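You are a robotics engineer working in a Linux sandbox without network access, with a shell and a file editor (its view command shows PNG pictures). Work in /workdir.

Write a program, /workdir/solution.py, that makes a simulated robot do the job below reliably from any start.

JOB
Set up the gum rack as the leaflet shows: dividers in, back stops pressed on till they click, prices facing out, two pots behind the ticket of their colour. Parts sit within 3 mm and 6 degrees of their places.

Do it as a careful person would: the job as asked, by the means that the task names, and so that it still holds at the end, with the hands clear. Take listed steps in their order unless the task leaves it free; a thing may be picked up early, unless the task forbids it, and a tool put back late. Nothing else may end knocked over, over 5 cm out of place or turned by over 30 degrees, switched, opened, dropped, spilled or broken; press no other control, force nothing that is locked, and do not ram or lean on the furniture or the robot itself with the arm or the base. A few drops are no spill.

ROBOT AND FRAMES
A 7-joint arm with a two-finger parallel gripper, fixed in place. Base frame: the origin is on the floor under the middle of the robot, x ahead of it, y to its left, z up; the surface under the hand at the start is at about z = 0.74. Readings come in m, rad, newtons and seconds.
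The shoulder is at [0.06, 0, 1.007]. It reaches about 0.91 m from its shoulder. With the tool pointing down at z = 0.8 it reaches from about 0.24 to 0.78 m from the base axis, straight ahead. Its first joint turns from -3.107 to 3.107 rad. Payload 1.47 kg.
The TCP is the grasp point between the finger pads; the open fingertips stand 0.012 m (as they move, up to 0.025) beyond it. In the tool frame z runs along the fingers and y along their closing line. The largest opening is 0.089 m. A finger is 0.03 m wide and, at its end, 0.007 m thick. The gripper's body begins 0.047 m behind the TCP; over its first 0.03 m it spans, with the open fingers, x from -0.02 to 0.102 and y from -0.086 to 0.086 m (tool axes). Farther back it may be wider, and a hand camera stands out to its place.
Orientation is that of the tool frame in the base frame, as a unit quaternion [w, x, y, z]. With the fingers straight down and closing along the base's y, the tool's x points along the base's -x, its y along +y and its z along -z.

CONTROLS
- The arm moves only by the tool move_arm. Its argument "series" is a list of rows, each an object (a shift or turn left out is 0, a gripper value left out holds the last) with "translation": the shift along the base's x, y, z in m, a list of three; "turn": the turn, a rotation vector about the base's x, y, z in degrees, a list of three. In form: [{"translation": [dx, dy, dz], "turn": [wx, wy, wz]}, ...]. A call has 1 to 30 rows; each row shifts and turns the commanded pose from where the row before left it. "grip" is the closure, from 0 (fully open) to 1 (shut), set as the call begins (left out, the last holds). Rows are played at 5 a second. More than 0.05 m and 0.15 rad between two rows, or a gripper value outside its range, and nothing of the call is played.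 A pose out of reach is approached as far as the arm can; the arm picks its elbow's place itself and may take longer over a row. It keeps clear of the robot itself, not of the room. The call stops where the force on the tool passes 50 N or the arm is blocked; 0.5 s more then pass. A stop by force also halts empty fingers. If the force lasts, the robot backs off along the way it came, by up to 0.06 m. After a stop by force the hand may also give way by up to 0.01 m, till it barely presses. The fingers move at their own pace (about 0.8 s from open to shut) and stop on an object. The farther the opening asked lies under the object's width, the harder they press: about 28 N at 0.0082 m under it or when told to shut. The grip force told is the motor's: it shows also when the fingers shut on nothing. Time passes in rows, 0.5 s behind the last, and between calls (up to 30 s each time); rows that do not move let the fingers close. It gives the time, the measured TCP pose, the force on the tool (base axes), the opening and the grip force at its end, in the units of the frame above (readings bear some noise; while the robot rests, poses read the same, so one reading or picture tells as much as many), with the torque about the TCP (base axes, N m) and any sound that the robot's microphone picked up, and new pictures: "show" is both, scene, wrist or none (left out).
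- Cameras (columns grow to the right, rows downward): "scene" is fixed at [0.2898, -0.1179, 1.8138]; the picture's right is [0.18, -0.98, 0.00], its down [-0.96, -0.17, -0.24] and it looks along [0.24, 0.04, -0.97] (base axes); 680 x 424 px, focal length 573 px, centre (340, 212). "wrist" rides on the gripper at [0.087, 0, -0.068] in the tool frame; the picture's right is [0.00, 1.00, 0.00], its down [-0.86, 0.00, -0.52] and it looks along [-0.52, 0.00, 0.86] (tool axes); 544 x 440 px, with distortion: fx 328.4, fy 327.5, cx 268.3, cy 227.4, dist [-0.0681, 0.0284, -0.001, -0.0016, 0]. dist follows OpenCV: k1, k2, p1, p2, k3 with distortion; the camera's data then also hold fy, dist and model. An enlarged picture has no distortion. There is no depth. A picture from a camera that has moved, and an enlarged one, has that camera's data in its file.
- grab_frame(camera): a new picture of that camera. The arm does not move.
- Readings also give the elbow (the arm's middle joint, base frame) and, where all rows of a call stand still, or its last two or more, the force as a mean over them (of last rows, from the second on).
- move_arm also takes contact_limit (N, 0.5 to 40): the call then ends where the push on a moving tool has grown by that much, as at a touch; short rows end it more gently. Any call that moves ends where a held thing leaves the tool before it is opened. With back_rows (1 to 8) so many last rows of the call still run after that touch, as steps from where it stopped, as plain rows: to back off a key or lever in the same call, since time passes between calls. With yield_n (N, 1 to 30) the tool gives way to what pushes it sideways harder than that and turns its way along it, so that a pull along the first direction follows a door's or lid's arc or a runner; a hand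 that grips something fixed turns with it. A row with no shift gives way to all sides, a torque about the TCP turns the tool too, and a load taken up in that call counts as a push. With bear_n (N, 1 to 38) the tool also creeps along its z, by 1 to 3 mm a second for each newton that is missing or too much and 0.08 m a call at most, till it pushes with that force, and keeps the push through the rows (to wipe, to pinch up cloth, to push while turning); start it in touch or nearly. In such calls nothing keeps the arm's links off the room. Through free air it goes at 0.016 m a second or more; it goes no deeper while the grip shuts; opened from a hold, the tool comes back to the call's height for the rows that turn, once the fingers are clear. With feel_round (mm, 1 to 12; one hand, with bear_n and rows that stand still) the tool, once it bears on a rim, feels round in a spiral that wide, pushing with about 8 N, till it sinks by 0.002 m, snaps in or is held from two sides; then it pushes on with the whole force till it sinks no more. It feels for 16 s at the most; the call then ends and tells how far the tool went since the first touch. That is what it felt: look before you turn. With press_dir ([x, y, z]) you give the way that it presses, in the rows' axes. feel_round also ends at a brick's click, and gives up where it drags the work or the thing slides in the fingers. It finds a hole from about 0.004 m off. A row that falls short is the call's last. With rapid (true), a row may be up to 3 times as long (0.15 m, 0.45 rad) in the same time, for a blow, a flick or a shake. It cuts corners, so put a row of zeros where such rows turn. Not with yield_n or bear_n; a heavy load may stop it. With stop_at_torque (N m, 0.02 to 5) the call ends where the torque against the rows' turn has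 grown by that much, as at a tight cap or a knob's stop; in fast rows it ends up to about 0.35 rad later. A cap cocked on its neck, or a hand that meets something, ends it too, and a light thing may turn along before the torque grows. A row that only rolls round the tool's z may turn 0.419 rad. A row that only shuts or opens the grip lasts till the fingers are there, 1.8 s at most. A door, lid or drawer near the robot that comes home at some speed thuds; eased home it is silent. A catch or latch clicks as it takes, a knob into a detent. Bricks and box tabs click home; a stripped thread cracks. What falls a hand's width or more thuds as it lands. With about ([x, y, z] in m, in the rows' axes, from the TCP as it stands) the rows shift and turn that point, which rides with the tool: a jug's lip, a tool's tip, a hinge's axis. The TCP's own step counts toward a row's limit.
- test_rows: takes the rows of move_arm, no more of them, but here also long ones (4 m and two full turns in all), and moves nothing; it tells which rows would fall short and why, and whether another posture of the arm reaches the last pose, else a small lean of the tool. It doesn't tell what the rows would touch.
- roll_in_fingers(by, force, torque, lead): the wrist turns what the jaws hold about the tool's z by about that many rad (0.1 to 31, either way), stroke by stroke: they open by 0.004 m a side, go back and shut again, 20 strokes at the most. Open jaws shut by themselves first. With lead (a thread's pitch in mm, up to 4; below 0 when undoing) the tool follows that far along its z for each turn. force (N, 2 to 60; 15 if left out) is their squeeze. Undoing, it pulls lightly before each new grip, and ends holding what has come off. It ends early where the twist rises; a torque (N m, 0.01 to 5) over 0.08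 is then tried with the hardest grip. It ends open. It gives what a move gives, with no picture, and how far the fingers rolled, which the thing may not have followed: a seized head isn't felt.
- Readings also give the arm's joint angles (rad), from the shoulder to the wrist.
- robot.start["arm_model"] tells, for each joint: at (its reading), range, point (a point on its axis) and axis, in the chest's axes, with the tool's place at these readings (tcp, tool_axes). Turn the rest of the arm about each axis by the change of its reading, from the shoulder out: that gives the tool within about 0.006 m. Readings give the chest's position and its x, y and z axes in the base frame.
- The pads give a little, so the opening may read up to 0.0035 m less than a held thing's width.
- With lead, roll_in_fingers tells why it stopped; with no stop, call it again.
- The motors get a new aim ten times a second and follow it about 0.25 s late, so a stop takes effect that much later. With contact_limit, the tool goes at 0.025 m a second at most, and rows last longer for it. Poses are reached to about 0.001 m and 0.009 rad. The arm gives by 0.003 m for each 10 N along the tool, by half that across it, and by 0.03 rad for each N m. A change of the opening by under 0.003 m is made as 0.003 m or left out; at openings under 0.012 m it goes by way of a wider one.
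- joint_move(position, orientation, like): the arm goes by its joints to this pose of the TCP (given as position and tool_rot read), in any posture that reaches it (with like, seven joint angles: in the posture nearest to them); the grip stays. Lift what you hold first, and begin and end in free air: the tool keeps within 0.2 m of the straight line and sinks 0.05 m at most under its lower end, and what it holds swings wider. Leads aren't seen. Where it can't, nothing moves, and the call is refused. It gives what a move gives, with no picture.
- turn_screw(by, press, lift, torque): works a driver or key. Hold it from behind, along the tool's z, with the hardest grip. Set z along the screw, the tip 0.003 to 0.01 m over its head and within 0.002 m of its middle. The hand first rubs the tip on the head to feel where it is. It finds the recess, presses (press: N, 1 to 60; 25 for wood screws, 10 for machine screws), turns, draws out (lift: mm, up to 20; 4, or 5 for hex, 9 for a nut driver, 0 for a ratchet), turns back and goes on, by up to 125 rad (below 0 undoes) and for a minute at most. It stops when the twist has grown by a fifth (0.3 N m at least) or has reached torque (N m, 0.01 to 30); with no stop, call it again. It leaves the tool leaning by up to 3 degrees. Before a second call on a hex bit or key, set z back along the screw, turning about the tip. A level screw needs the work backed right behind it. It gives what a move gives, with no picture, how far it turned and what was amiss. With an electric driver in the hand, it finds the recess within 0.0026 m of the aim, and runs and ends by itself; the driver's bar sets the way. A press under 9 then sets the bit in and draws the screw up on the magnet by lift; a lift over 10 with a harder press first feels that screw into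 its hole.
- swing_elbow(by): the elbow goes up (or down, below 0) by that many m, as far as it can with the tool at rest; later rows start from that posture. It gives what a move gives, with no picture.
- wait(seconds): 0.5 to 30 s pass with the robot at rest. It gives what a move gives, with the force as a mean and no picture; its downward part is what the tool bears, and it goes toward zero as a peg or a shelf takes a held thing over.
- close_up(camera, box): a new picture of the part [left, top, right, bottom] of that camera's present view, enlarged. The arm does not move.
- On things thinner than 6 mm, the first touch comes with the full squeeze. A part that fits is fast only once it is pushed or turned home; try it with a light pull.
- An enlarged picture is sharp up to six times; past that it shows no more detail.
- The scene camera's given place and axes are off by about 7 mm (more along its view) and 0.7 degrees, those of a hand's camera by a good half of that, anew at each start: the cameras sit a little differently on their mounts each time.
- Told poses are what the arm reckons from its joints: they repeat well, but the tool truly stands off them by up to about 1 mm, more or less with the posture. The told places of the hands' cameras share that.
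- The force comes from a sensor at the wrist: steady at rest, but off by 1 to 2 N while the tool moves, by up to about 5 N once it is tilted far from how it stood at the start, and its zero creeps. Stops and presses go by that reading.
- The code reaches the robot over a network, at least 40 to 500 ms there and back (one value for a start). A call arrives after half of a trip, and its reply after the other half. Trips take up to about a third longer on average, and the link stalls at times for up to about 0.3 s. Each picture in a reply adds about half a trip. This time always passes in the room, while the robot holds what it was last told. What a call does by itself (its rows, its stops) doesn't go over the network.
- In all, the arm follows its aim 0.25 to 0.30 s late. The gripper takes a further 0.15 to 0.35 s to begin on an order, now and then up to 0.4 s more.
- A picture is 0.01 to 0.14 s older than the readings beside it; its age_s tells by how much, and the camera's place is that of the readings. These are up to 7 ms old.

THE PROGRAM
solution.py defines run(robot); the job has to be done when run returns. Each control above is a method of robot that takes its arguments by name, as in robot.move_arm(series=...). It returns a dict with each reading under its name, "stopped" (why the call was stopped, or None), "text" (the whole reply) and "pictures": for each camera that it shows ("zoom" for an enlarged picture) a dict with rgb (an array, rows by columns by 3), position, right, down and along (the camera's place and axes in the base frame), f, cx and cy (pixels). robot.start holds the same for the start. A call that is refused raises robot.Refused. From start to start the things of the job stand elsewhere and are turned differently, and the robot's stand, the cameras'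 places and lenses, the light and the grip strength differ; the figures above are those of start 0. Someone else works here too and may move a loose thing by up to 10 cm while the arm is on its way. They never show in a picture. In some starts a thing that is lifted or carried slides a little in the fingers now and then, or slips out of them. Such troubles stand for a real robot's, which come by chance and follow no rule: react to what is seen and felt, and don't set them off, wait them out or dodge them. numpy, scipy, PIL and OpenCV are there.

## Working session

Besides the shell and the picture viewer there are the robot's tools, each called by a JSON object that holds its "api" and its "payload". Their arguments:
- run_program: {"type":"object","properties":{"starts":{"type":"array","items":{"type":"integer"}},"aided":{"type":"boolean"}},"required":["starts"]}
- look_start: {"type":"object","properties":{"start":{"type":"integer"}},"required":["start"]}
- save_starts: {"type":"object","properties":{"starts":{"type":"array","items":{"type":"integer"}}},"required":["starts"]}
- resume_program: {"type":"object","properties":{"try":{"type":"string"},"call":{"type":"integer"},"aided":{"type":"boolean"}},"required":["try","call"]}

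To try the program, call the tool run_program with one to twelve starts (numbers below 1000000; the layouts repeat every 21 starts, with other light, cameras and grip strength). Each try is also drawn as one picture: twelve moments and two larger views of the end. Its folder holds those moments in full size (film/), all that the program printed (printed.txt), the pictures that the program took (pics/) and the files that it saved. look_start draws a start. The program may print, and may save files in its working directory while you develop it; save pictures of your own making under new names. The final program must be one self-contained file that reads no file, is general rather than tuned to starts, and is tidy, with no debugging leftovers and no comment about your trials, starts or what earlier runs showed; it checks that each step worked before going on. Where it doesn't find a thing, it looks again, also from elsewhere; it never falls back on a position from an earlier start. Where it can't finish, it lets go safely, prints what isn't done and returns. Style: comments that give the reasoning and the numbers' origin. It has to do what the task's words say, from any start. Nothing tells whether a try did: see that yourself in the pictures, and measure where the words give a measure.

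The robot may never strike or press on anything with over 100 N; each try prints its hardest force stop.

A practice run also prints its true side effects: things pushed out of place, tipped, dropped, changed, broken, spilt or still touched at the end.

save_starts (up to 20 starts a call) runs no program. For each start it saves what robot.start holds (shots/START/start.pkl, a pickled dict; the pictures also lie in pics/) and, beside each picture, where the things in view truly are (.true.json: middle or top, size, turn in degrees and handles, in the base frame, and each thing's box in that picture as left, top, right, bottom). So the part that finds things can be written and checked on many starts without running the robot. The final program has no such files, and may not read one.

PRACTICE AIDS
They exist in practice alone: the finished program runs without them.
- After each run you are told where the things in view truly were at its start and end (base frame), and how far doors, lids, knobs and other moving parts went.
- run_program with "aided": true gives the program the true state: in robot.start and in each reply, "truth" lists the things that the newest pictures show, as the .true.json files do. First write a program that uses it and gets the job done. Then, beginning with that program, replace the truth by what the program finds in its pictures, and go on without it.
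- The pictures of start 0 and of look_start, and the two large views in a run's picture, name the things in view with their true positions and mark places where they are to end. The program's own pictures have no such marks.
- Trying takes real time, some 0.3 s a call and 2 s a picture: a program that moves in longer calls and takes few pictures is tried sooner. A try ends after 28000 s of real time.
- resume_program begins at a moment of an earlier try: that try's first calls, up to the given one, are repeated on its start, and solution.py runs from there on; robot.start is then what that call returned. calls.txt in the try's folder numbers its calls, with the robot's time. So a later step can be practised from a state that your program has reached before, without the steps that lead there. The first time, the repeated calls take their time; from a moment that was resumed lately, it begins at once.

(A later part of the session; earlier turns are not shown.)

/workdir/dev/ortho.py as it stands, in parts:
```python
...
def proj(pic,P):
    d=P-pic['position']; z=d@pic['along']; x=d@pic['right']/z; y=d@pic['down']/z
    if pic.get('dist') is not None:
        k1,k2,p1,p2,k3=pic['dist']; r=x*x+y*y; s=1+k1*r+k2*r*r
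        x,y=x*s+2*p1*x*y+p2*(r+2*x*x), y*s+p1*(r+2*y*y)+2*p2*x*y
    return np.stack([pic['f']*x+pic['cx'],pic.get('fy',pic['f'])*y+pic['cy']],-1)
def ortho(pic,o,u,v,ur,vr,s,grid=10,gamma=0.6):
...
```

View /tmp/m.png

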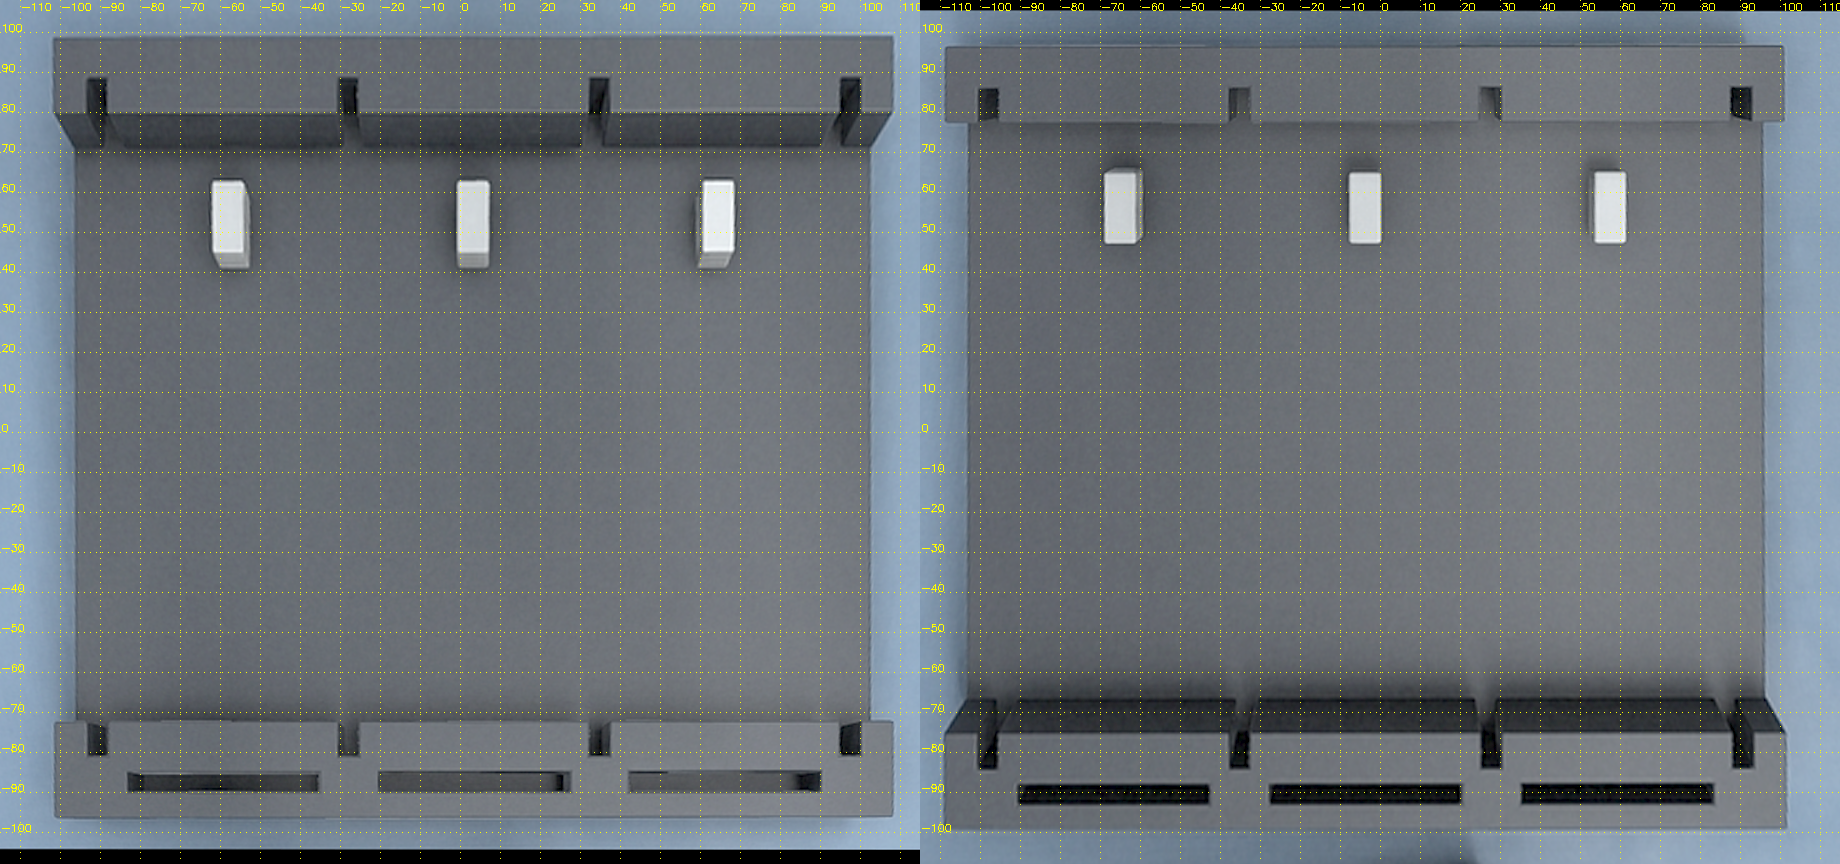

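```bash
cd /workdir && cat > dev/core.py <<'EOF'
import numpy as np, cv2, pickle
from scipy.spatial.transform import Rotation as Rot
from scipy.spatial import ConvexHull
from scipy.optimize import least_squares
MM=1e-3
def pose(p=(0,0,0),R=None):
    T=np.eye(4); T[:3,3]=p
    if R is not None: T[:3,:3]=R
    return T
def twist(v): return pose(v[:3],Rot.from_rotvec(v[3:]).as_matrix())
def flat(x,y,z,yaw): return twist([x,y,z,0,0,yaw])
def apply(T,P): return P@T[:3,:3].T+T[:3,3]
inv=np.linalg.inv
def unit(v): return v/np.maximum(np.linalg.norm(v,axis=-1,keepdims=True),1e-12)
class View:
    def __init__(s,pic):
        s.rgb=pic['rgb']; s.f=np.array([pic['f'],pic.get('fy',pic['f'])]); s.c=np.array([pic['cx'],pic['cy']]); s.dist=pic.get('dist')
        R=np.array([pic['right'],pic['down'],pic['along']]).T
        s.told=pose(pic['position'],Rot.from_matrix(R).as_matrix())
        s.im=cv2.GaussianBlur(np.sqrt(s.rgb.astype(np.float32)+4),(0,0),0.7)
    def pix(s,Q):
        x=Q[...,0]/Q[...,2]; y=Q[...,1]/Q[...,2]
        if s.dist is not None:
            k1,k2,p1,p2,k3=s.dist; r=x*x+y*y; k=1+k1*r+k2*r*r
            x,y=x*k+2*p1*x*y+p2*(r+2*x*x), y*k+p1*(r+2*y*y)+2*p2*x*y
        return np.stack([x,y],-1)*s.f+s.c
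def hull_edges(V):
    H=ConvexHull(V); E=[]
    for i,nb in enumerate(H.neighbors):
        for k,j in enumerate(nb):
            if j>i and H.equations[i,:3]@H.equations[j,:3]<0.99999:
                a,b=np.delete(H.simplices[i],k); E.append((a,b,H.equations[i,:3],H.equations[j,:3]))
    return E,np.unique(np.round(H.equations,7),axis=0)
def box(x0,x1,y0,y1,z0,z1,r=0):
    return (np.array([[x,y,z] for x in(x0+r,x1-r) for y in(y0+r,y1-r) for z in(z0+r,z1-r)])*MM,r*MM)
def rect(x0,x1,y0,y1,z):
    c=np.array([[x0,y0,z],[x1,y0,z],[x1,y1,z],[x0,y1,z]])*MM
    return [(c[i],c[(i+1)%4]) for i in range(4)]
def hidden(P,C,planes,grow):
    d=C-P; num=-(P@planes[:,:3].T+planes[:,3]-grow); den=d@planes[:,:3].T
    with np.errstate(divide='ignore',invalid='ignore'): t=num/den
    t0=np.where(den<0,t,-np.inf).max(1); t1=np.where(den>0,t,np.inf).min(1)
    return (np.maximum(t0,0)<np.minimum(t1,1))
def measure(v,uv,n,rng,thr=0.25):
    s=np.arange(-rng-2,rng+2.01,0.5); t=np.stack([-n[:,1],n[:,0]],1)
    prof=0
    for o in(-2,-1,0,1,2):
        g=(uv+o*t)[:,None]+s[None,:,None]*n[:,None]
        prof=prof+cv2.remap(v.im,g[...,0].astype(np.float32),g[...,1].astype(np.float32),cv2.INTER_CUBIC,borderMode=cv2.BORDER_REPLICATE)/5
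    G=np.linalg.norm(prof[:,2:]-prof[:,:-2],axis=2); s=s[1:-1]
    pk=(G[:,1:-1]>=G[:,:-2])&(G[:,1:-1]>G[:,2:])
    sc=pk*G[:,1:-1]*np.exp(-0.5*(s[1:-1]/rng)**2)
    i=sc.argmax(1)+1; r=np.arange(len(i)); a,b,c=G[r,i-1],G[r,i],G[r,i+1]
    off=s[i]+0.25*(a-c)/np.minimum(a-2*b+c,-1e-9)
    return off,b*(sc.max(1)>0)
def geofit(build,g0,views,T0,mount,free_mount=True,rngs=(12,8,5,3,2,2),fixed=(),dbg=None,dof=(0,1,5),pv=0.0,crease=False):
    """Offline: fit geometry, pose, mount (and a small shift of each view)."""
    names=[k for k in g0 if k not in fixed]; ng=len(names); nd=len(dof); nv=len(views)
    x=np.r_[[g0[k] for k in names],np.zeros(nd),mount*1e3,np.zeros(3*nv)]; x0=x.copy()
    def un(x):
        g=dict(g0); g.update(zip(names,x[:ng])); d=np.zeros(6); d[list(dof)]=x[ng:ng+nd]*1e-3
        return g,T0@twist(d),x[ng+nd:ng+nd+6]*1e-3,x[ng+nd+6:].reshape(-1,3)*1e-3
    for rng in rngs:
        g,T,m,dv=un(x); sol,marks=build(g); HE=[hull_edges(V) for V,r in sol]
        E=[(k,a,b,n1,n2) for k,(e,_) in enumerate(HE) for a,b,n1,n2 in e]
        def ends(g):
            sol,marks=build(g)
            A=np.array([sol[k][0][a] for k,a,b,_,_ in E]+[q[0] for q in marks]);B=np.array([sol[k][0][b] for k,a,b,_,_ in E]+[q[1] for q in marks])
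            return A,B,np.array([sol[e[0]][1] for e in E]+[0]*len(marks))
        A,B,r=ends(g); up=[np.array([0,0,1.])]*len(marks)
        N1=np.array([e[3] for e in E]+up);N2=np.array([e[4] for e in E]+up);own=np.array([e[0] for e in E]+[-1]*len(marks))
        L=np.linalg.norm(B-A,axis=1); cnt=np.maximum(1,(L/0.002).astype(int)); ei=np.repeat(np.arange(len(L)),cnt); tt=np.concatenate([(np.arange(c)+.5)/c for c in cnt])
        def pts(A,B,r,ei,tt,C):
            P=A[ei]+(B-A)[ei]*tt[:,None]; tg=unit(B-A)[ei]; mm=unit(np.cross(tg,C-P)); mm*=np.sign(np.sum(mm*(N1+N2)[ei],1))[:,None]
            return P+mm*r[ei,None],tg
        M=[]
        for vi,v in enumerate(views):
            K=inv(pose(dv[vi])@v.told@twist(m))@T; C=inv(K)[:3,3]
            P,tg=pts(A,B,r,ei,tt,C); Pc=A[ei]+(B-A)[ei]*tt[:,None]
            f1=np.sum(N1[ei]*(C-Pc),1)>0; f2=np.sum(N2[ei]*(C-Pc),1)>0
            ok=(f1!=f2)|((own[ei]<0)&f1)
            if crease: ok|=f1&f2&(r[ei]==0)&(np.sum(N1*N2,1)<0.8)[ei]
            for k,(_,pl) in enumerate(HE): ok&=~(hidden(P+unit(C-P)*np.where(own[ei]<0,1e-3,0)[:,None],C,pl,sol[k][1]+2e-4)&(own[ei]!=k))
            uv=v.pix(apply(K,P)); t2=unit(v.pix(apply(K,P+tg*1e-4))-uv); n=np.stack([-t2[:,1],t2[:,0]],1)
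            ok&=(uv>5).all(1)&(uv<np.array(v.rgb.shape[1::-1])-5).all(1)
            i=np.where(ok)[0]
            off,st=measure(v,uv[i],n[i],rng); k=st>0.25; i=i[k]
            M.append((ei[i],tt[i],uv[i]+off[k,None]*n[i],n[i]))
        def res(x,parts=False):
            g,T,m,dv=un(x); A,B,r=ends(g); out=[];U=[]
            for vi,(v,(e,t,q,n)) in enumerate(zip(views,M)):
                K=inv(pose(dv[vi])@v.told@twist(m))@T; P,_=pts(A,B,r,e,t,inv(K)[:3,3]); uv=v.pix(apply(K,P)); U.append(uv)
                out.append(np.sum((uv-q)*n,1))
            if parts: return out,U
            sc=rng/5
            out=[o/np.sqrt(1+(o/sc)**2) for o in out]
            return np.concatenate(out+[(x-x0)[:ng]*0.3,(x-x0)[ng+nd:ng+nd+6]*(0.3 if free_mount else 1e3),x[ng+nd+6:]*(1/pv if pv else 1e3)])
        x=least_squares(res,x,max_nfev=12).x
    out,U=res(x,True); g,T,m,dv=un(x)
    print({k:round(float(v),2) for k,v in g.items()}); print('pose',np.round(T[:3,3]*1e3,2),np.round(Rot.from_matrix(T[:3,:3]).as_rotvec(degrees=True),2),'mount',np.round(m*1e3,2))
    print('med res',[round(float(np.median(np.abs(o))),2) for o in out]); 
    if pv: print('dv',np.round(dv*1e3,2).tolist())
    if dbg:
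        ims=[]
        for vi in dbg:
            im=cv2.resize((255*(views[vi].rgb[:440,:544,::-1]/255)**0.7).astype(np.uint8),None,fx=1.5,fy=1.5,interpolation=cv2.INTER_CUBIC)
            for u,o in zip(U[vi],out[vi]): cv2.circle(im,tuple(np.round((u+0.5)*1.5-0.5).astype(int)),1,(0,255,0) if abs(o)<0.6 else (0,0,255),-1)
            ims.append(im)
        cv2.imwrite('/tmp/m.png',np.hstack(ims))
    return g,T,m
EOF
cat > dev/fitdeck.py <<'EOF'
from core import *
S=pickle.load(open('../runs/005_start3/S.pkl','rb'))
def build(g):
    globals().update(g)
    sol=[box(-W,W,-L,L,0,zf),box(-W,W,-L,yf,zf,H),box(-W,W,yb,L,zf,H)]+[box(i*P-sw,i*P+sw,s0,s1,zf,sz) for i in(-1,0,1)]
    m=[]
    for i in(-1,0,1): m+=rect(i*P-tw,i*P+tw,t0,t1,H)
    for i in(-1.5,-.5,.5,1.5):
        a=rect(i*P-nw,i*P+nw,n0,yf,H); b=rect(i*P-nw,i*P+nw,yb,n1,H); m+=[a[0],a[1],a[3],b[1],b[2],b[3]]
    return sol,m
g=dict(W=104,L=96.5,zf=9,H=25,yf=-73,yb=78,P=62,sw=4,s0=46,s1=64,sz=17,tw=23.7,t0=-90.5,t1=-85.5,nw=2.5,n0=-82,n1=86)
V=[View(S[f'deck{i}z']['pic']) for i in range(4)]+[View(S[f'deck{i}']['pic']) for i in range(4)]
for dc in(0,-0.5):
    for v in V: v.c=v.c+dc
    g,T,m=geofit(build,g,V,flat(.536,.022,.74,np.radians(171)),np.array([0,0,0,0,0,0.]),rngs=(14,10,8,5,3,2,2),dbg=[1,3],pv=0.3)
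EOF
cd dev; time python3 fitdeck.py
```

```text
{'W': 105.03, 'L': 94.25, 'zf': 8.53, 'H': 22.91, 'yf': -76.81, 'yb': 75.69, 'P': 62.68, 'sw': 3.9, 's0': 44.27, 's1': 61.76, 'sz': 17.06, 'tw': 23.93, 't0': -94.28, 't1': -89.02, 'nw': 2.6, 'n0': -85.37, 'n1': 83.92}
pose [535.77  18.7  740.  ] [  0.     0.   171.09] mount [ 3.49 -1.11  2.05  2.77  0.16 -0.42]
med res [0.11, 0.16, 0.11, 0.07, 0.13, 0.14, 0.15, 0.08]
dv [[0.07, 0.17, -0.17], [0.07, 0.16, 0.25], [-0.09, -0.26, -0.25], [-0.13, -0.11, -0.14], [-0.16, 0.09, -0.05], [0.13, -0.1, 0.33], [-0.12, 0.12, -0.07], [0.23, -0.06, 0.08]]
{'W': 103.48, 'L': 93.16, 'zf': 10.3, 'H': 24.12, 'yf': -75.6, 'yb': 74.85, 'P': 61.85, 'sw': 3.84, 's0': 43.74, 's1': 60.96, 'sz': 18.39, 'tw': 23.68, 't0': -93.15, 't1': -87.99, 'nw': 2.59, 'n0': -84.33, 'n1': 83.0}
pose [535.84  21.02 740.  ] [  0.     0.   171.05] mount [ 1.48 -0.06  5.02  2.43  0.65  0.8 ]
med res [0.1, 0.23, 0.13, 0.12, 0.13, 0.29, 0.25, 0.17]
dv [[1.28, 0.88, 0.18], [1.23, -0.23, 0.29], [-1.66, 1.18, -0.02], [-0.85, -1.85, -0.42], [1.07, 0.98, 0.09], [1.11, -0.21, 0.16], [-1.51, 1.1, 0.06], [-0.67, -1.86, -0.38]]
real	0m14.922s
user	0m27.499s
sys	0m0.176s
```

View /tmp/m.png

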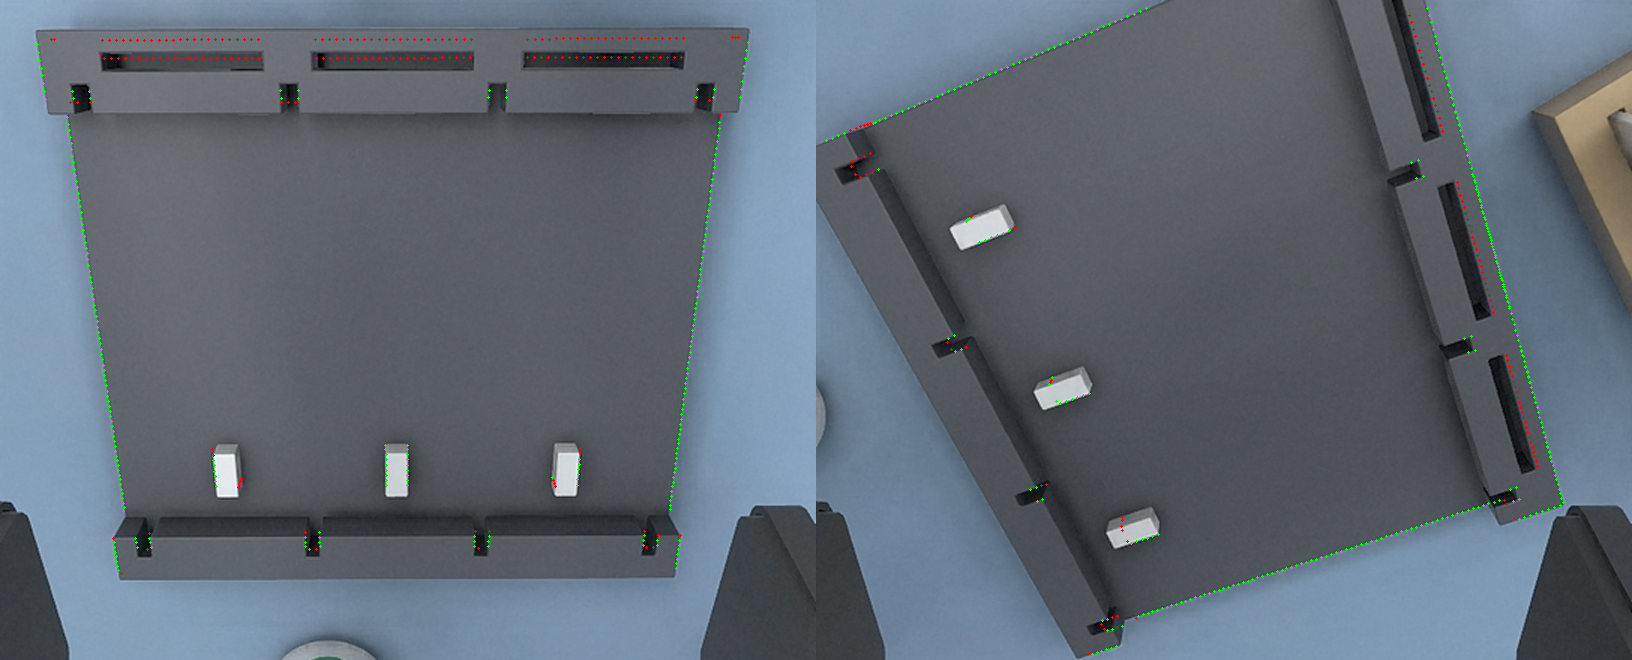

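```bash
cd /workdir/dev && export OMP_NUM_THREADS=1 OPENBLAS_NUM_THREADS=1; python3 - <<'EOF'
s=open('fitdeck.py').read()
i=s.index('for dc in')
s=s[:i]+'''
for dc in(0,-0.5):
    for v in V: v.c=v.c+dc
    g1,T,m=geofit(build,g,V,flat(.536,.022,.74,np.radians(171)),np.array([0.0035,-.001,0.002,0,0,0.]),rngs=(12,10,8,5),fixed=tuple(g),pv=0)
    g1,T,m=geofit(build,g,V,T,m,rngs=(6,5,3,2,2),dbg=[1,3],pv=0.3,fixed=('W','L','H'))
'''
open('fitdeck.py','w').write(s)
EOF
time python3 fitdeck.py
```

```text
{'W': 104.0, 'L': 96.5, 'zf': 9.0, 'H': 25.0, 'yf': -73.0, 'yb': 78.0, 'P': 62.0, 'sw': 4.0, 's0': 46.0, 's1': 64.0, 'sz': 17.0, 'tw': 23.7, 't0': -90.5, 't1': -85.5, 'nw': 2.5, 'n0': -82.0, 'n1': 86.0}
pose [536.16  21.75 740.  ] [  0.     0.   171.17] mount [ 3.97 -0.38  2.9   3.03 -1.78 -2.38]
med res [0.48, 0.59, 0.5, 0.35, 0.33, 0.43, 0.44, 0.33]
{'W': 104.0, 'L': 96.5, 'zf': 10.76, 'H': 25.0, 'yf': -72.81, 'yb': 78.16, 'P': 62.07, 'sw': 3.85, 's0': 47.0, 's1': 64.31, 'sz': 19.25, 'tw': 23.7, 't0': -90.23, 't1': -85.0, 'nw': 2.57, 'n0': -81.36, 'n1': 86.29}
pose [536.26  21.89 740.  ] [  0.     0.   171.16] mount [ 3.4  -0.25  2.76  3.16  0.39 -1.66]
med res [0.11, 0.14, 0.13, 0.09, 0.15, 0.12, 0.16, 0.08]
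dv [[0.1, 0.22, -0.11], [0.06, 0.13, 0.23], [-0.08, -0.21, -0.2], [-0.13, -0.05, -0.05], [-0.16, 0.13, -0.03], [0.11, -0.18, 0.28], [-0.15, 0.01, -0.22], [0.25, -0.05, 0.1]]
{'W': 104.0, 'L': 96.5, 'zf': 9.0, 'H': 25.0, 'yf': -73.0, 'yb': 78.0, 'P': 62.0, 'sw': 4.0, 's0': 46.0, 's1': 64.0, 'sz': 17.0, 'tw': 23.7, 't0': -90.5, 't1': -85.5, 'nw': 2.5, 'n0': -82.0, 'n1': 86.0}
pose [536.14  21.74 740.  ] [  0.     0.   171.19] mount [ 3.67 -0.64  2.91  3.18 -1.84 -2.46]
med res [0.44, 0.63, 0.5, 0.32, 0.38, 0.43, 0.39, 0.28]
{'W': 104.0, 'L': 96.5, 'zf': 10.78, 'H': 25.0, 'yf': -72.81, 'yb': 78.21, 'P': 62.07, 'sw': 3.85, 's0': 47.02, 's1': 64.3, 'sz': 19.26, 'tw': 23.71, 't0': -90.23, 't1': -85.0, 'nw': 2.57, 'n0': -81.36, 'n1': 86.28}
pose [536.26  21.9  740.  ] [  0.     0.   171.18] mount [ 3.2  -0.46  2.77  3.63 -0.05 -1.88]
med res [0.11, 0.15, 0.12, 0.09, 0.14, 0.12, 0.15, 0.09]
dv [[0.02, 0.14, -0.07], [0.13, 0.04, 0.27], [-0.16, -0.13, -0.14], [-0.01, -0.01, -0.02], [-0.09, 0.22, -0.08], [0.03, -0.1, 0.24], [-0.08, -0.1, -0.24], [0.16, -0.08, 0.05]]
real	0m13.069s
user	0m12.943s
sys	0m0.120s
```

View /tmp/m.png

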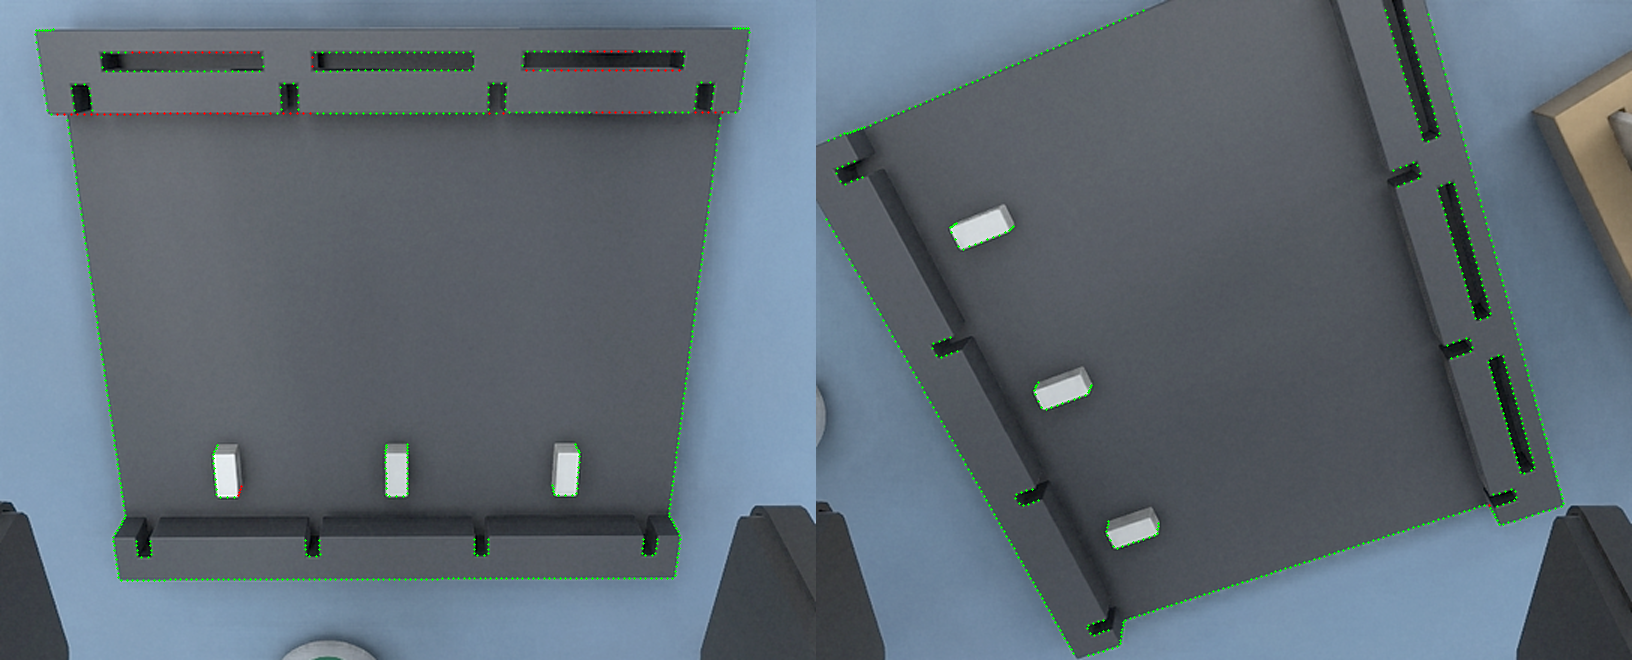

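```bash
cd /workdir/dev && export OMP_NUM_THREADS=1 OPENBLAS_NUM_THREADS=1; python3 - <<'EOF'
s=open('fitdeck.py').read()
s=s[:s.index('g=dict(W')]+'''
g={'W': 104.0, 'L': 96.5, 'zf': 10, 'H': 24.3, 'yf': -72.81, 'yb': 78.16, 'P': 62.0, 'sw': 3.85, 's0': 47.0, 's1': 64.31, 'sz': 18.5, 'tw': 23.7, 't0': -90.23, 't1': -85.0, 'nw': 2.57, 'n0': -81.36, 'n1': 86.29}
V=[View(S[f'deck{i}z']['pic']) for i in range(4)]+[View(S[f'deck{i}']['pic']) for i in range(4)]+[View(S['grip0']['pic'])]
g1,T,m=geofit(build,g,V,flat(.53626,.0219,.74,np.radians(171.16)),np.array([3.4,-0.25,3.3,3.16,0.39,-1.66])*1e-3,rngs=(4,3,2,2),pv=0.3,fixed=('P',),crease=True)
'''
open('fitdeck.py','w').write(s)
EOF
python3 fitdeck.py
cat > fitrest.py <<'EOF'
from core import *
import sys
S=pickle.load(open('../runs/005_start3/S.pkl','rb'))
M=np.array([3.4,-0.25,3.0,3.16,0.39,-1.66])*1e-3
def prism(poly,x0,x1,r=0): return (np.array([[x,y,z] for x in(x0+r,x1-r) for y,z in poly])*MM,r*MM)
def divider(x,z0,Lh,Hh,t,R,r):
    a=np.linspace(0,np.pi/2,5); poly=[(-Lh+r,z0+r),(Lh-r,z0+r)]+[(s*(Lh-R+(R-r)*np.cos(k)),z0+Hh-R+(R-r)*np.sin(k)) for s in(-1,1) for k in a]
    return prism(poly,x-t,x+t,r)
def bdiv(g):
    globals().update(g)
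    return [box(-hw,hw,-hl,hl,0,hz,1)]+[divider(i*P+globals()[f'd{k}'],10,Lh,Hh,t,R,0.3) for k,i in enumerate((-1.5,-.5,.5,1.5))],[]
g=dict(hw=68,hl=93,hz=22,P=34,Lh=83,Hh=44,t=2,R=10,d0=0,d1=0,d2=0,d3=0)
V=[View(S[f'div{i}']['pic']) for i in range(3)]
T=flat(.6138,.222,.74,np.radians(-87))
g,T,m=geofit(bdiv,g,V,T,M,False,rngs=(14,10,6,4,2,2),pv=0.3,fixed=('P','Hh','d0'),dbg=[1,2]); import shutil; shutil.copy('/tmp/m.png','/tmp/m1.png')
def btick(g):
    globals().update(g)
    return [box(-hw,hw,-hl,hl,0,hz,1)]+[box(-w,w,i*P-t,i*P+t,10,10+Hh,0.8) for i in (-1,0,1)],[]
g=dict(hw=35,hl=72,hz=22,P=48,w=23,t=2,Hh=48)
V=[View(S[f'tick{i}']['pic']) for i in range(5)]
g,T,m=geofit(btick,g,V,flat(.637,.374,.74,np.radians(-94)),M,False,rngs=(18,14,10,6,4,2,2),pv=0.3,dbg=[1,3])
a,b=cv2.imread('/tmp/m1.png'),cv2.imread('/tmp/m.png'); cv2.imwrite('/tmp/m.png',np.vstack([a,b]))
EOF
python3 fitrest.py
```

```text
{'W': 103.82, 'L': 96.45, 'zf': 10.05, 'H': 24.18, 'yf': -72.75, 'yb': 77.59, 'P': 62.0, 'sw': 3.94, 's0': 46.69, 's1': 64.42, 'sz': 18.07, 'tw': 23.67, 't0': -90.15, 't1': -84.95, 'nw': 2.57, 'n0': -81.25, 'n1': 86.22}
pose [536.26  21.83 740.  ] [  0.     0.   171.31] mount [ 3.03 -0.36  3.84  3.53  1.59 -4.17]
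med res [0.09, 0.13, 0.14, 0.11, 0.12, 0.14, 0.16, 0.09, 0.1]
dv [[0.19, 0.12, -0.04], [0.07, 0.04, 0.16], [-0.09, -0.16, -0.34], [-0.22, -0.04, 0.0], [-0.07, 0.05, 0.03], [0.13, -0.25, 0.29], [-0.16, 0.05, -0.31], [0.21, -0.04, 0.17], [-0.05, 0.22, 0.04]]
{'hw': 67.22, 'hl': 92.23, 'hz': 22.89, 'P': 34.0, 'Lh': 82.94, 'Hh': 44.0, 't': 1.88, 'R': 11.77, 'd0': 0.0, 'd1': -0.01, 'd2': 0.07, 'd3': 0.04}
pose [613.65 221.05 740.  ] [  0.     0.   -87.39] mount [ 3.4  -0.25  3.    3.16  0.39 -1.66]
med res [0.07, 0.08, 0.14]
dv [[0.05, -0.09, -0.14], [-0.07, 0.03, -0.07], [0.02, 0.05, 0.27]]
{'hw': 34.99, 'hl': 70.01, 'hz': 22.34, 'P': 48.04, 'w': 22.93, 't': 1.98, 'Hh': 48.18}
pose [636.86 372.91 740.  ] [ -0.    -0.   -93.92] mount [ 3.4  -0.25  3.    3.16  0.39 -1.66]
med res [0.13, 0.22, 0.14, 0.13, 0.16]
dv [[0.04, 0.09, 0.15], [0.18, -0.1, -0.24], [-0.06, 0.15, 0.13], [-0.17, -0.01, -0.23], [-0.0, -0.13, -0.03]]
```

View /tmp/m.png

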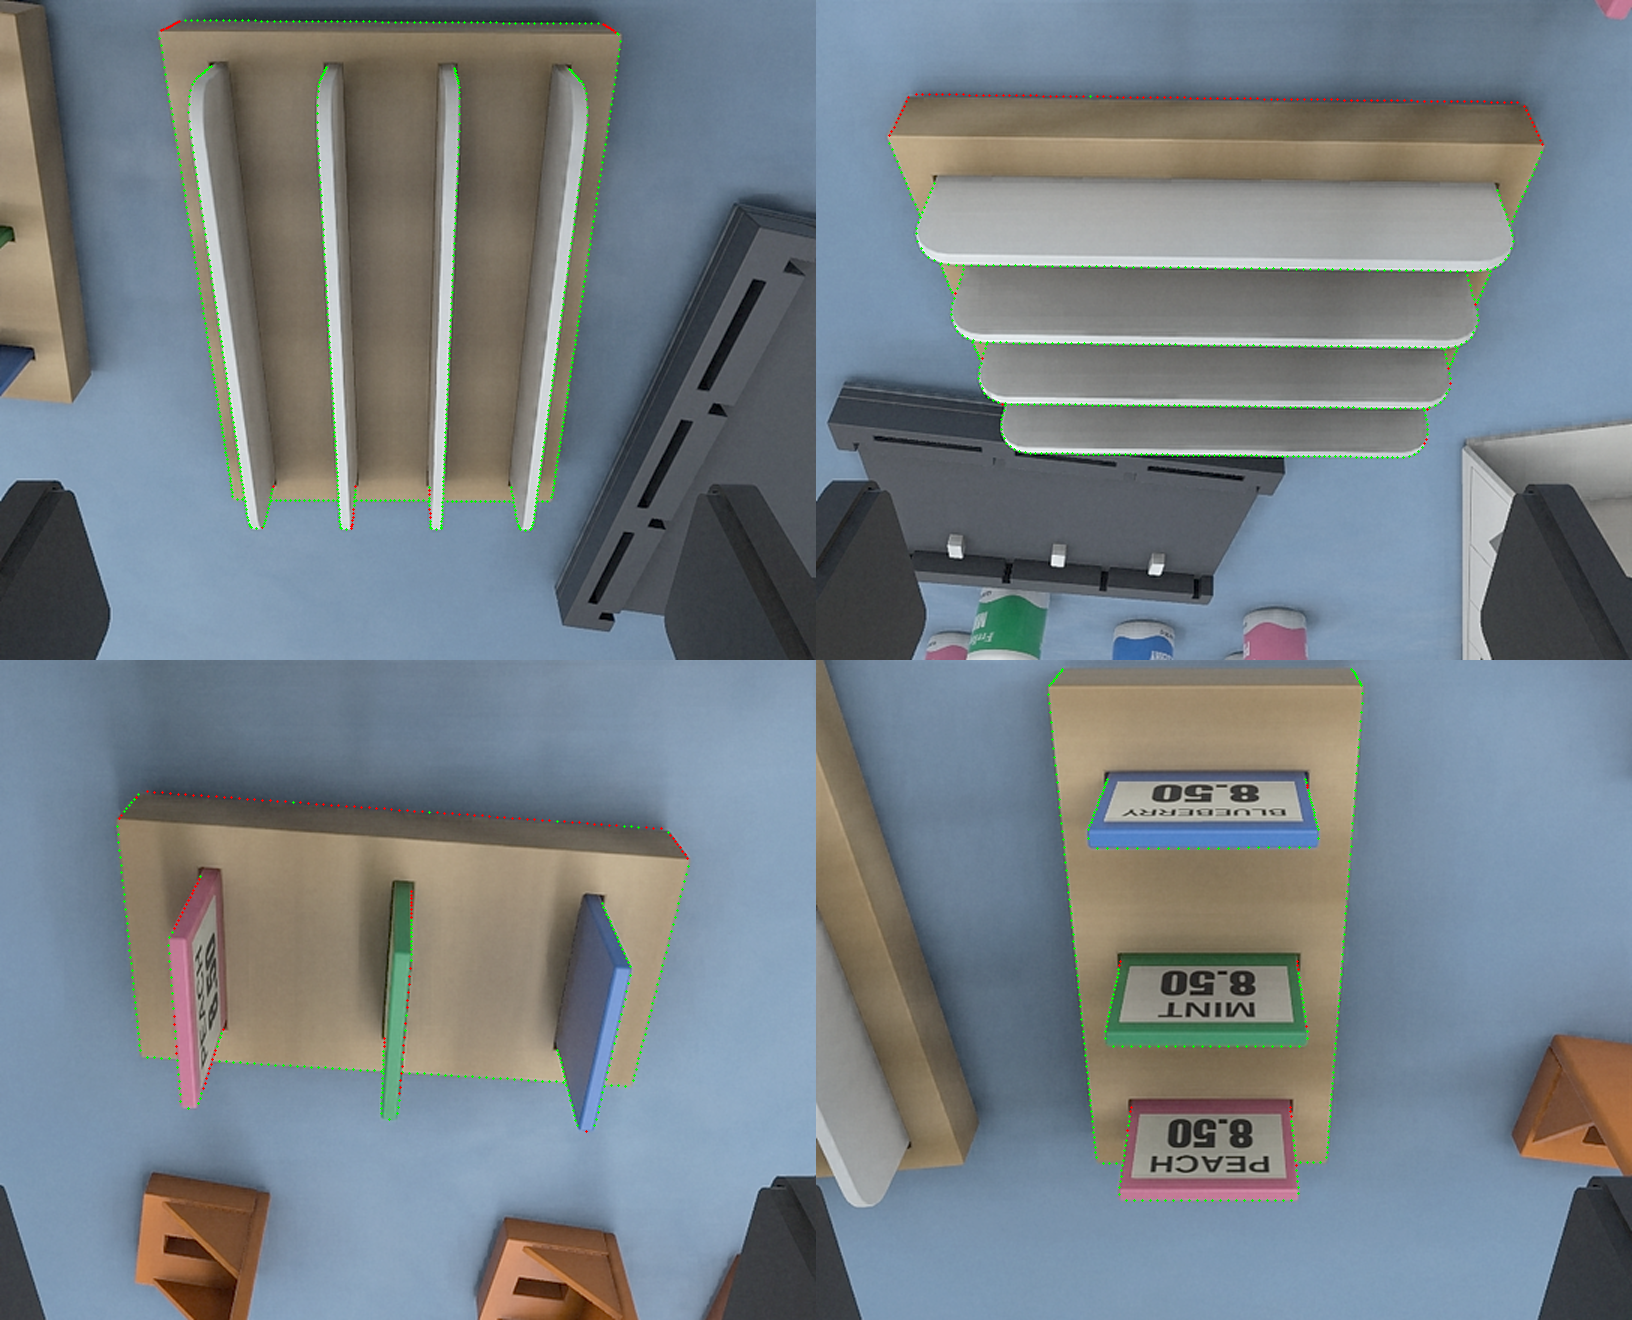

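```bash
cd /workdir/dev && export OMP_NUM_THREADS=1 OPENBLAS_NUM_THREADS=1; cat >> core.py <<'EOF'
def loadpic(stem):
    import json
    d=json.load(open(stem+'.json')); d['rgb']=cv2.imread(stem+'.png')[:,:,::-1].copy(); return d
def prism(poly,x0,x1,r=0): return (np.array([[x,y,z] for x in(x0+r,x1-r) for y,z in poly])*MM,r*MM)
def lathe(prof,n=36):
    a=np.arange(n)*2*np.pi/n
    return (np.array([[r*np.cos(k),r*np.sin(k),z] for r,z in prof for k in a])*MM,0)
EOF
cat > fitstop.py <<'EOF'
from core import *
import glob,shutil
M=np.array([3.4,-0.25,3.0,3.16,0.39,-1.66])*1e-3
fs=sorted(glob.glob('../runs/004_start3/pics/*zoom.png'))[-8:]
V=[View(loadpic(f[:-4])) for f in fs]
def b(g):
    globals().update(g)
    gs=[(y0+t,f),(gy,f),(y0+t,gz)]
    return [box(-w,w,y0,y0+t,0,Hh,r),box(-fw,fw,y0+t,y1,0,f,0.3),prism(gs,g0,g1),prism(gs,-g1,-g0)],rect(-hw,hw,h0,h1,f)
g=dict(w=22,y0=-20.5,t=4,Hh=62,r=1.2,fw=22,y1=20.5,f=8,gy=14,gz=35,g0=17.5,g1=20.5,hw=4.5,h0=-7,h1=12)
T=flat(.496,.528,.74,np.radians(-98))
g1_,T,m=geofit(b,g,V,T,M,False,rngs=(25,18,12),pv=0.3,fixed=tuple(g))
g,T,m=geofit(b,g,V,T,M,False,rngs=(14,10,6,4,2,2),pv=0.4,fixed=('y0',),dbg=[1,7],crease=True); shutil.copy('/tmp/m.png','/tmp/m1.png')
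S=pickle.load(open('../runs/005_start3/S.pkl','rb'))
V=[View(S[f'pot{i}']['pic']) for i in range(2)]
def bp(g):
    globals().update(g)
    return [lathe([(R-1.5,0),(R,2),(R,z1),(R-2,z1+3.5),(rc,z2)]),lathe([(rc,z2),(rc,Hh-1),(rc-1,Hh)])],[]
g=dict(R=25,z1=54,z2=64,rc=16.5,Hh=80.5)
g,T,m=geofit(bp,g,V,flat(.482,-.14,.74,0),M,False,rngs=(18,14,10,6,4,2,2),pv=0.3,dbg=[0,1],dof=(0,1))
a,b=cv2.imread('/tmp/m1.png'),cv2.imread('/tmp/m.png'); cv2.imwrite('/tmp/m.png',cv2.resize(np.vstack([a,b]),None,fx=0.8,fy=0.8,interpolation=cv2.INTER_AREA))
EOF
python3 fitstop.py
```

```text
{'w': 22.0, 'y0': -20.5, 't': 4.0, 'Hh': 62.0, 'r': 1.2, 'fw': 22.0, 'y1': 20.5, 'f': 8.0, 'gy': 14.0, 'gz': 35.0, 'g0': 17.5, 'g1': 20.5, 'hw': 4.5, 'h0': -7.0, 'h1': 12.0}
pose [496.71 527.38 740.  ] [ -0.    -0.   -97.96] mount [ 3.4  -0.25  3.    3.16  0.39 -1.66]
med res [0.64, 0.94, 0.76, 0.98, 0.92, 0.95, 0.62, 1.08]
dv [[0.35, 0.27, -0.17], [-0.42, 0.35, -0.46], [-0.15, 0.68, -0.91], [-0.08, -0.65, -1.79], [0.03, -0.14, -0.67], [0.19, 0.05, -0.93], [0.32, -0.36, -1.04], [-0.24, -0.21, -0.83]]
{'w': 21.97, 'y0': -20.5, 't': 4.91, 'Hh': 62.17, 'r': 1.51, 'fw': 21.89, 'y1': 20.39, 'f': 10.96, 'gy': 14.16, 'gz': 35.68, 'g0': 17.69, 'g1': 20.46, 'hw': 4.59, 'h0': -6.99, 'h1': 12.02}
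pose [496.48 527.47 740.  ] [ -0.    -0.   -97.77] mount [ 3.4  -0.25  3.    3.16  0.39 -1.66]
med res [0.18, 0.12, 0.16, 0.12, 0.18, 0.1, 0.11, 0.17]
dv [[0.25, 0.26, 0.05], [-0.28, 0.22, 0.29], [-0.37, 0.21, 0.13], [-0.14, -0.38, -0.07], [0.07, -0.13, -0.36], [0.44, 0.12, -0.16], [0.26, -0.2, -0.05], [-0.23, -0.1, 0.02]]
{'R': 25.01, 'z1': 52.3, 'z2': 64.0, 'rc': 17.29, 'Hh': 80.42}
pose [ 481.85 -141.28  740.  ] [0. 0. 0.] mount [ 3.4  -0.25  3.    3.16  0.39 -1.66]
med res [0.3, 0.23]
dv [[0.19, 0.23, -0.03], [-0.19, -0.23, -0.17]]
```

View /tmp/m.png

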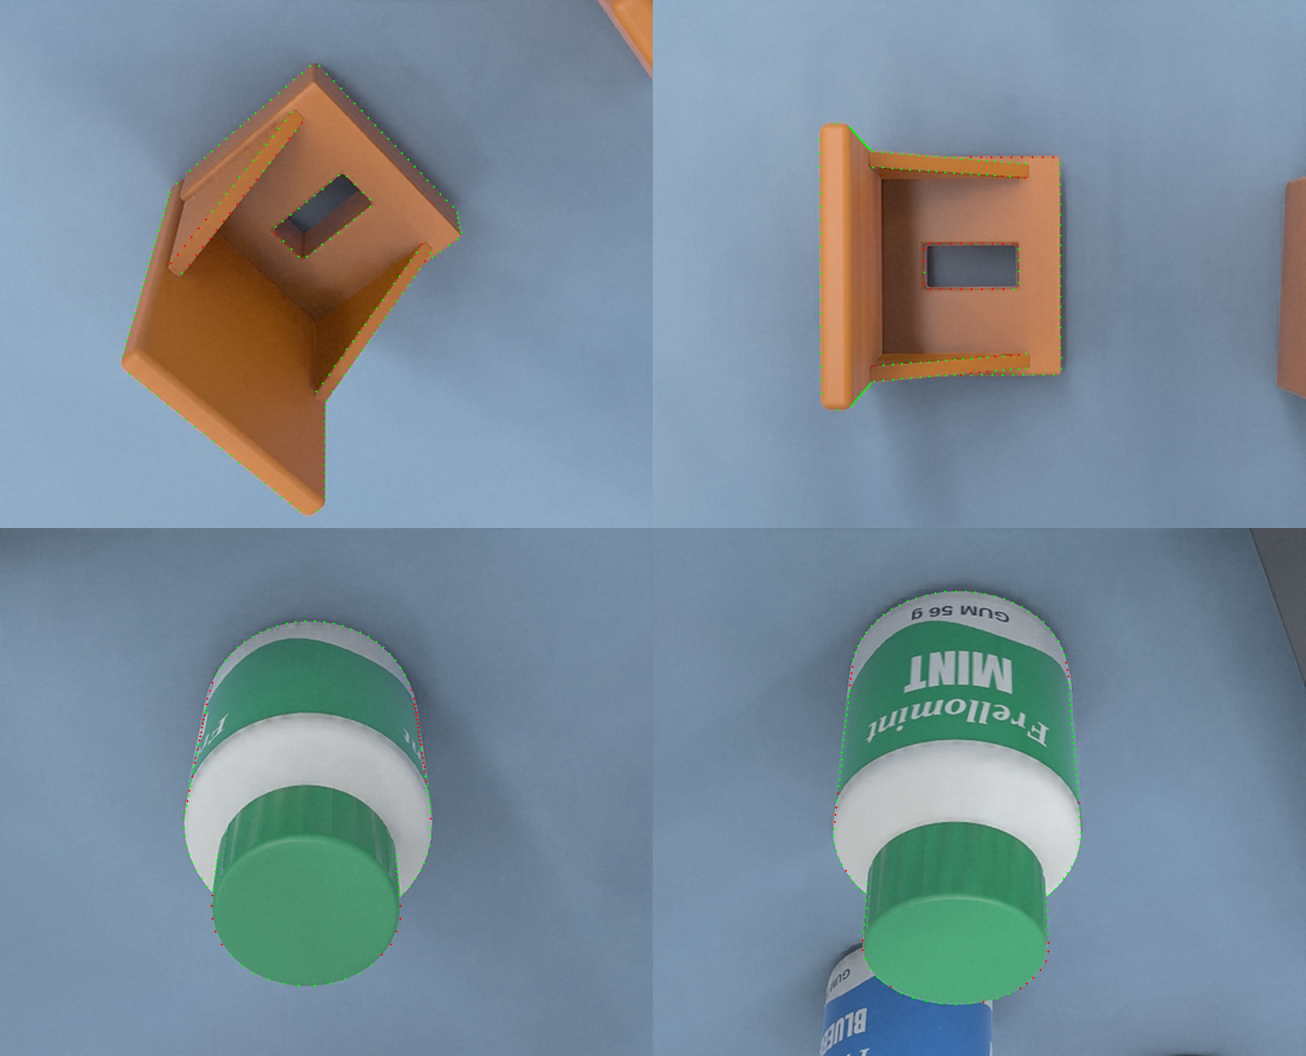

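```bash
cd /workdir/dev && export OMP_NUM_THREADS=1 OPENBLAS_NUM_THREADS=1; cat > leaf.py <<'EOF'
from core import *
S=pickle.load(open('../runs/005_start3/S.pkl','rb'))
im=S['leaf1']['pic']['rgb']
src=np.float32([[91,285-0],[131,268],[171,248],[126,410],[168,396],[211,382]])
dst=np.float32([[62,-87.5],[0,-87.5],[-62,-87.5],[62,55.5],[0,55.5],[-62,55.5]])
s=4
H,_=cv2.findHomography(src,np.c_[(dst[:,0]+120)*s,(110-dst[:,1])*s])
o=cv2.warpPerspective(im,H,(240*s,220*s),flags=cv2.INTER_CUBIC)
hsv=cv2.cvtColor(o,cv2.COLOR_RGB2HSV)
for m in [(hsv[...,1]>80)&(hsv[...,2]>70)&((hsv[...,0]>30)&(hsv[...,0]<172)), (hsv[...,1]<50)&(hsv[...,2]>110)]:
    n,l,st,c=cv2.connectedComponentsWithStats(m.astype(np.uint8))
    for i in range(1,n):
        if 500<st[i,4]<30000: print(np.round([c[i,0]/s-120,110-c[i,1]/s],2),st[i,2:4]/s)
    print()
cv2.imwrite('/tmp/o.png',o[:,:,::-1])
import shutil
M=np.array([3.4,-0.25,3.0,3.16,0.39,-1.66])*1e-3
def ray(v,uv):
    q=cv2.undistortPoints(np.float64([[uv]]),np.array([[v.f[0],0,v.c[0]],[0,v.f[1],v.c[1]],[0,0,1]]),np.array(v.dist) if v.dist is not None else None)[0,0]
    T=v.told@twist(M); return T[:3,3],unit(T[:3,:3]@np.r_[q,1])
v=View(S['leaf2']['pic'])
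pts=[(108,214),(322,77),(387,174)]
B=[]
for uv in pts:
    c,d=ray(v,uv); B.append(c+d*(0.74-c[2])/d[2]); print('bottom',B[-1])
e=unit(B[1]-B[0]); print('width',np.linalg.norm(B[1]-B[0]),'depth',np.linalg.norm(B[2]-B[1]))
c,d=ray(v,(151,390)); t=(B[0]-c)@e/(d@e); top=c+d*t; print('top',top,top-B[0],np.linalg.norm(top-B[0]))
# fingers
ims=[]
from ortho import ortho
for k in ['grip0','grip0.75','grip1']:
    v=View(S[k]['pic']); T=v.told@twist(M); p=S[k]['pic']; p=dict(p,position=T[:3,3],right=T[:3,0],down=T[:3,1],along=T[:3,2])
    R=Rot.from_quat(np.roll(S[k]['rot'],-1)).as_matrix(); r=S['grip0']['pos']
    ims.append(ortho(p,np.array([0.5001,-0.0002,0.9481])+R@[0.015,0,0],R[:,1],R[:,2],(-70,70) if k=='grip0' else (-35,35),(-45,35),5,gamma=0.45))
a=np.hstack(ims); o=cv2.resize(o[:,:,::-1],(436,400)); cv2.imwrite('/tmp/m.png',np.hstack([a,o]))
EOF
python3 leaf.py
```

```text
[-60.84   6.24] [32.   32.25]
[62.67  5.52] [33.25 32.25]
[-60.69 -45.65] [32.5  32.25]
[ 62.77 -45.97] [34. 32.]
[-60.5  -86.95] [45.    3.25]
[ 63.01 -87.18] [45.  4.]

[-116.7    -2.75] [  8. 220.]
[-30.22   3.21] [  8. 168.]
[31.47  2.74] [  7.5  166.75]
[-92.45   2.3 ] [  5.25 166.75]
[92.78  1.74] [  5. 164.]
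[-61.27  55.86] [ 7.5 17.5]
[ 0.73 55.29] [ 7.25 17.5 ]
[62.3  54.85] [ 7.75 17.5 ]
[-60.91   6.85] [50.25 49.75]
[1.23 6.44] [49.25 49.5 ]
[62.66  6.07] [49.25 49.25]
[-60.71 -45.07] [50.  49.5]
[  1.28 -45.27] [49.5  49.25]
[ 62.8  -45.38] [49.   48.75]
[-62.78 -85.1 ] [48.25  6.  ]
[ -1.05 -85.07] [47.75  6.  ]

bottom [ 0.87510307 -0.30278083  0.74      ]
bottom [0.74940569 0.09997989 0.74      ]
bottom [0.93152661 0.15790725 0.74      ]
width 0.42191945641300566 depth 0.19111151073091331
top [ 1.01926695 -0.2577888   1.00284059] [0.14416388 0.04499203 0.26284059] 0.30313805608797356
```

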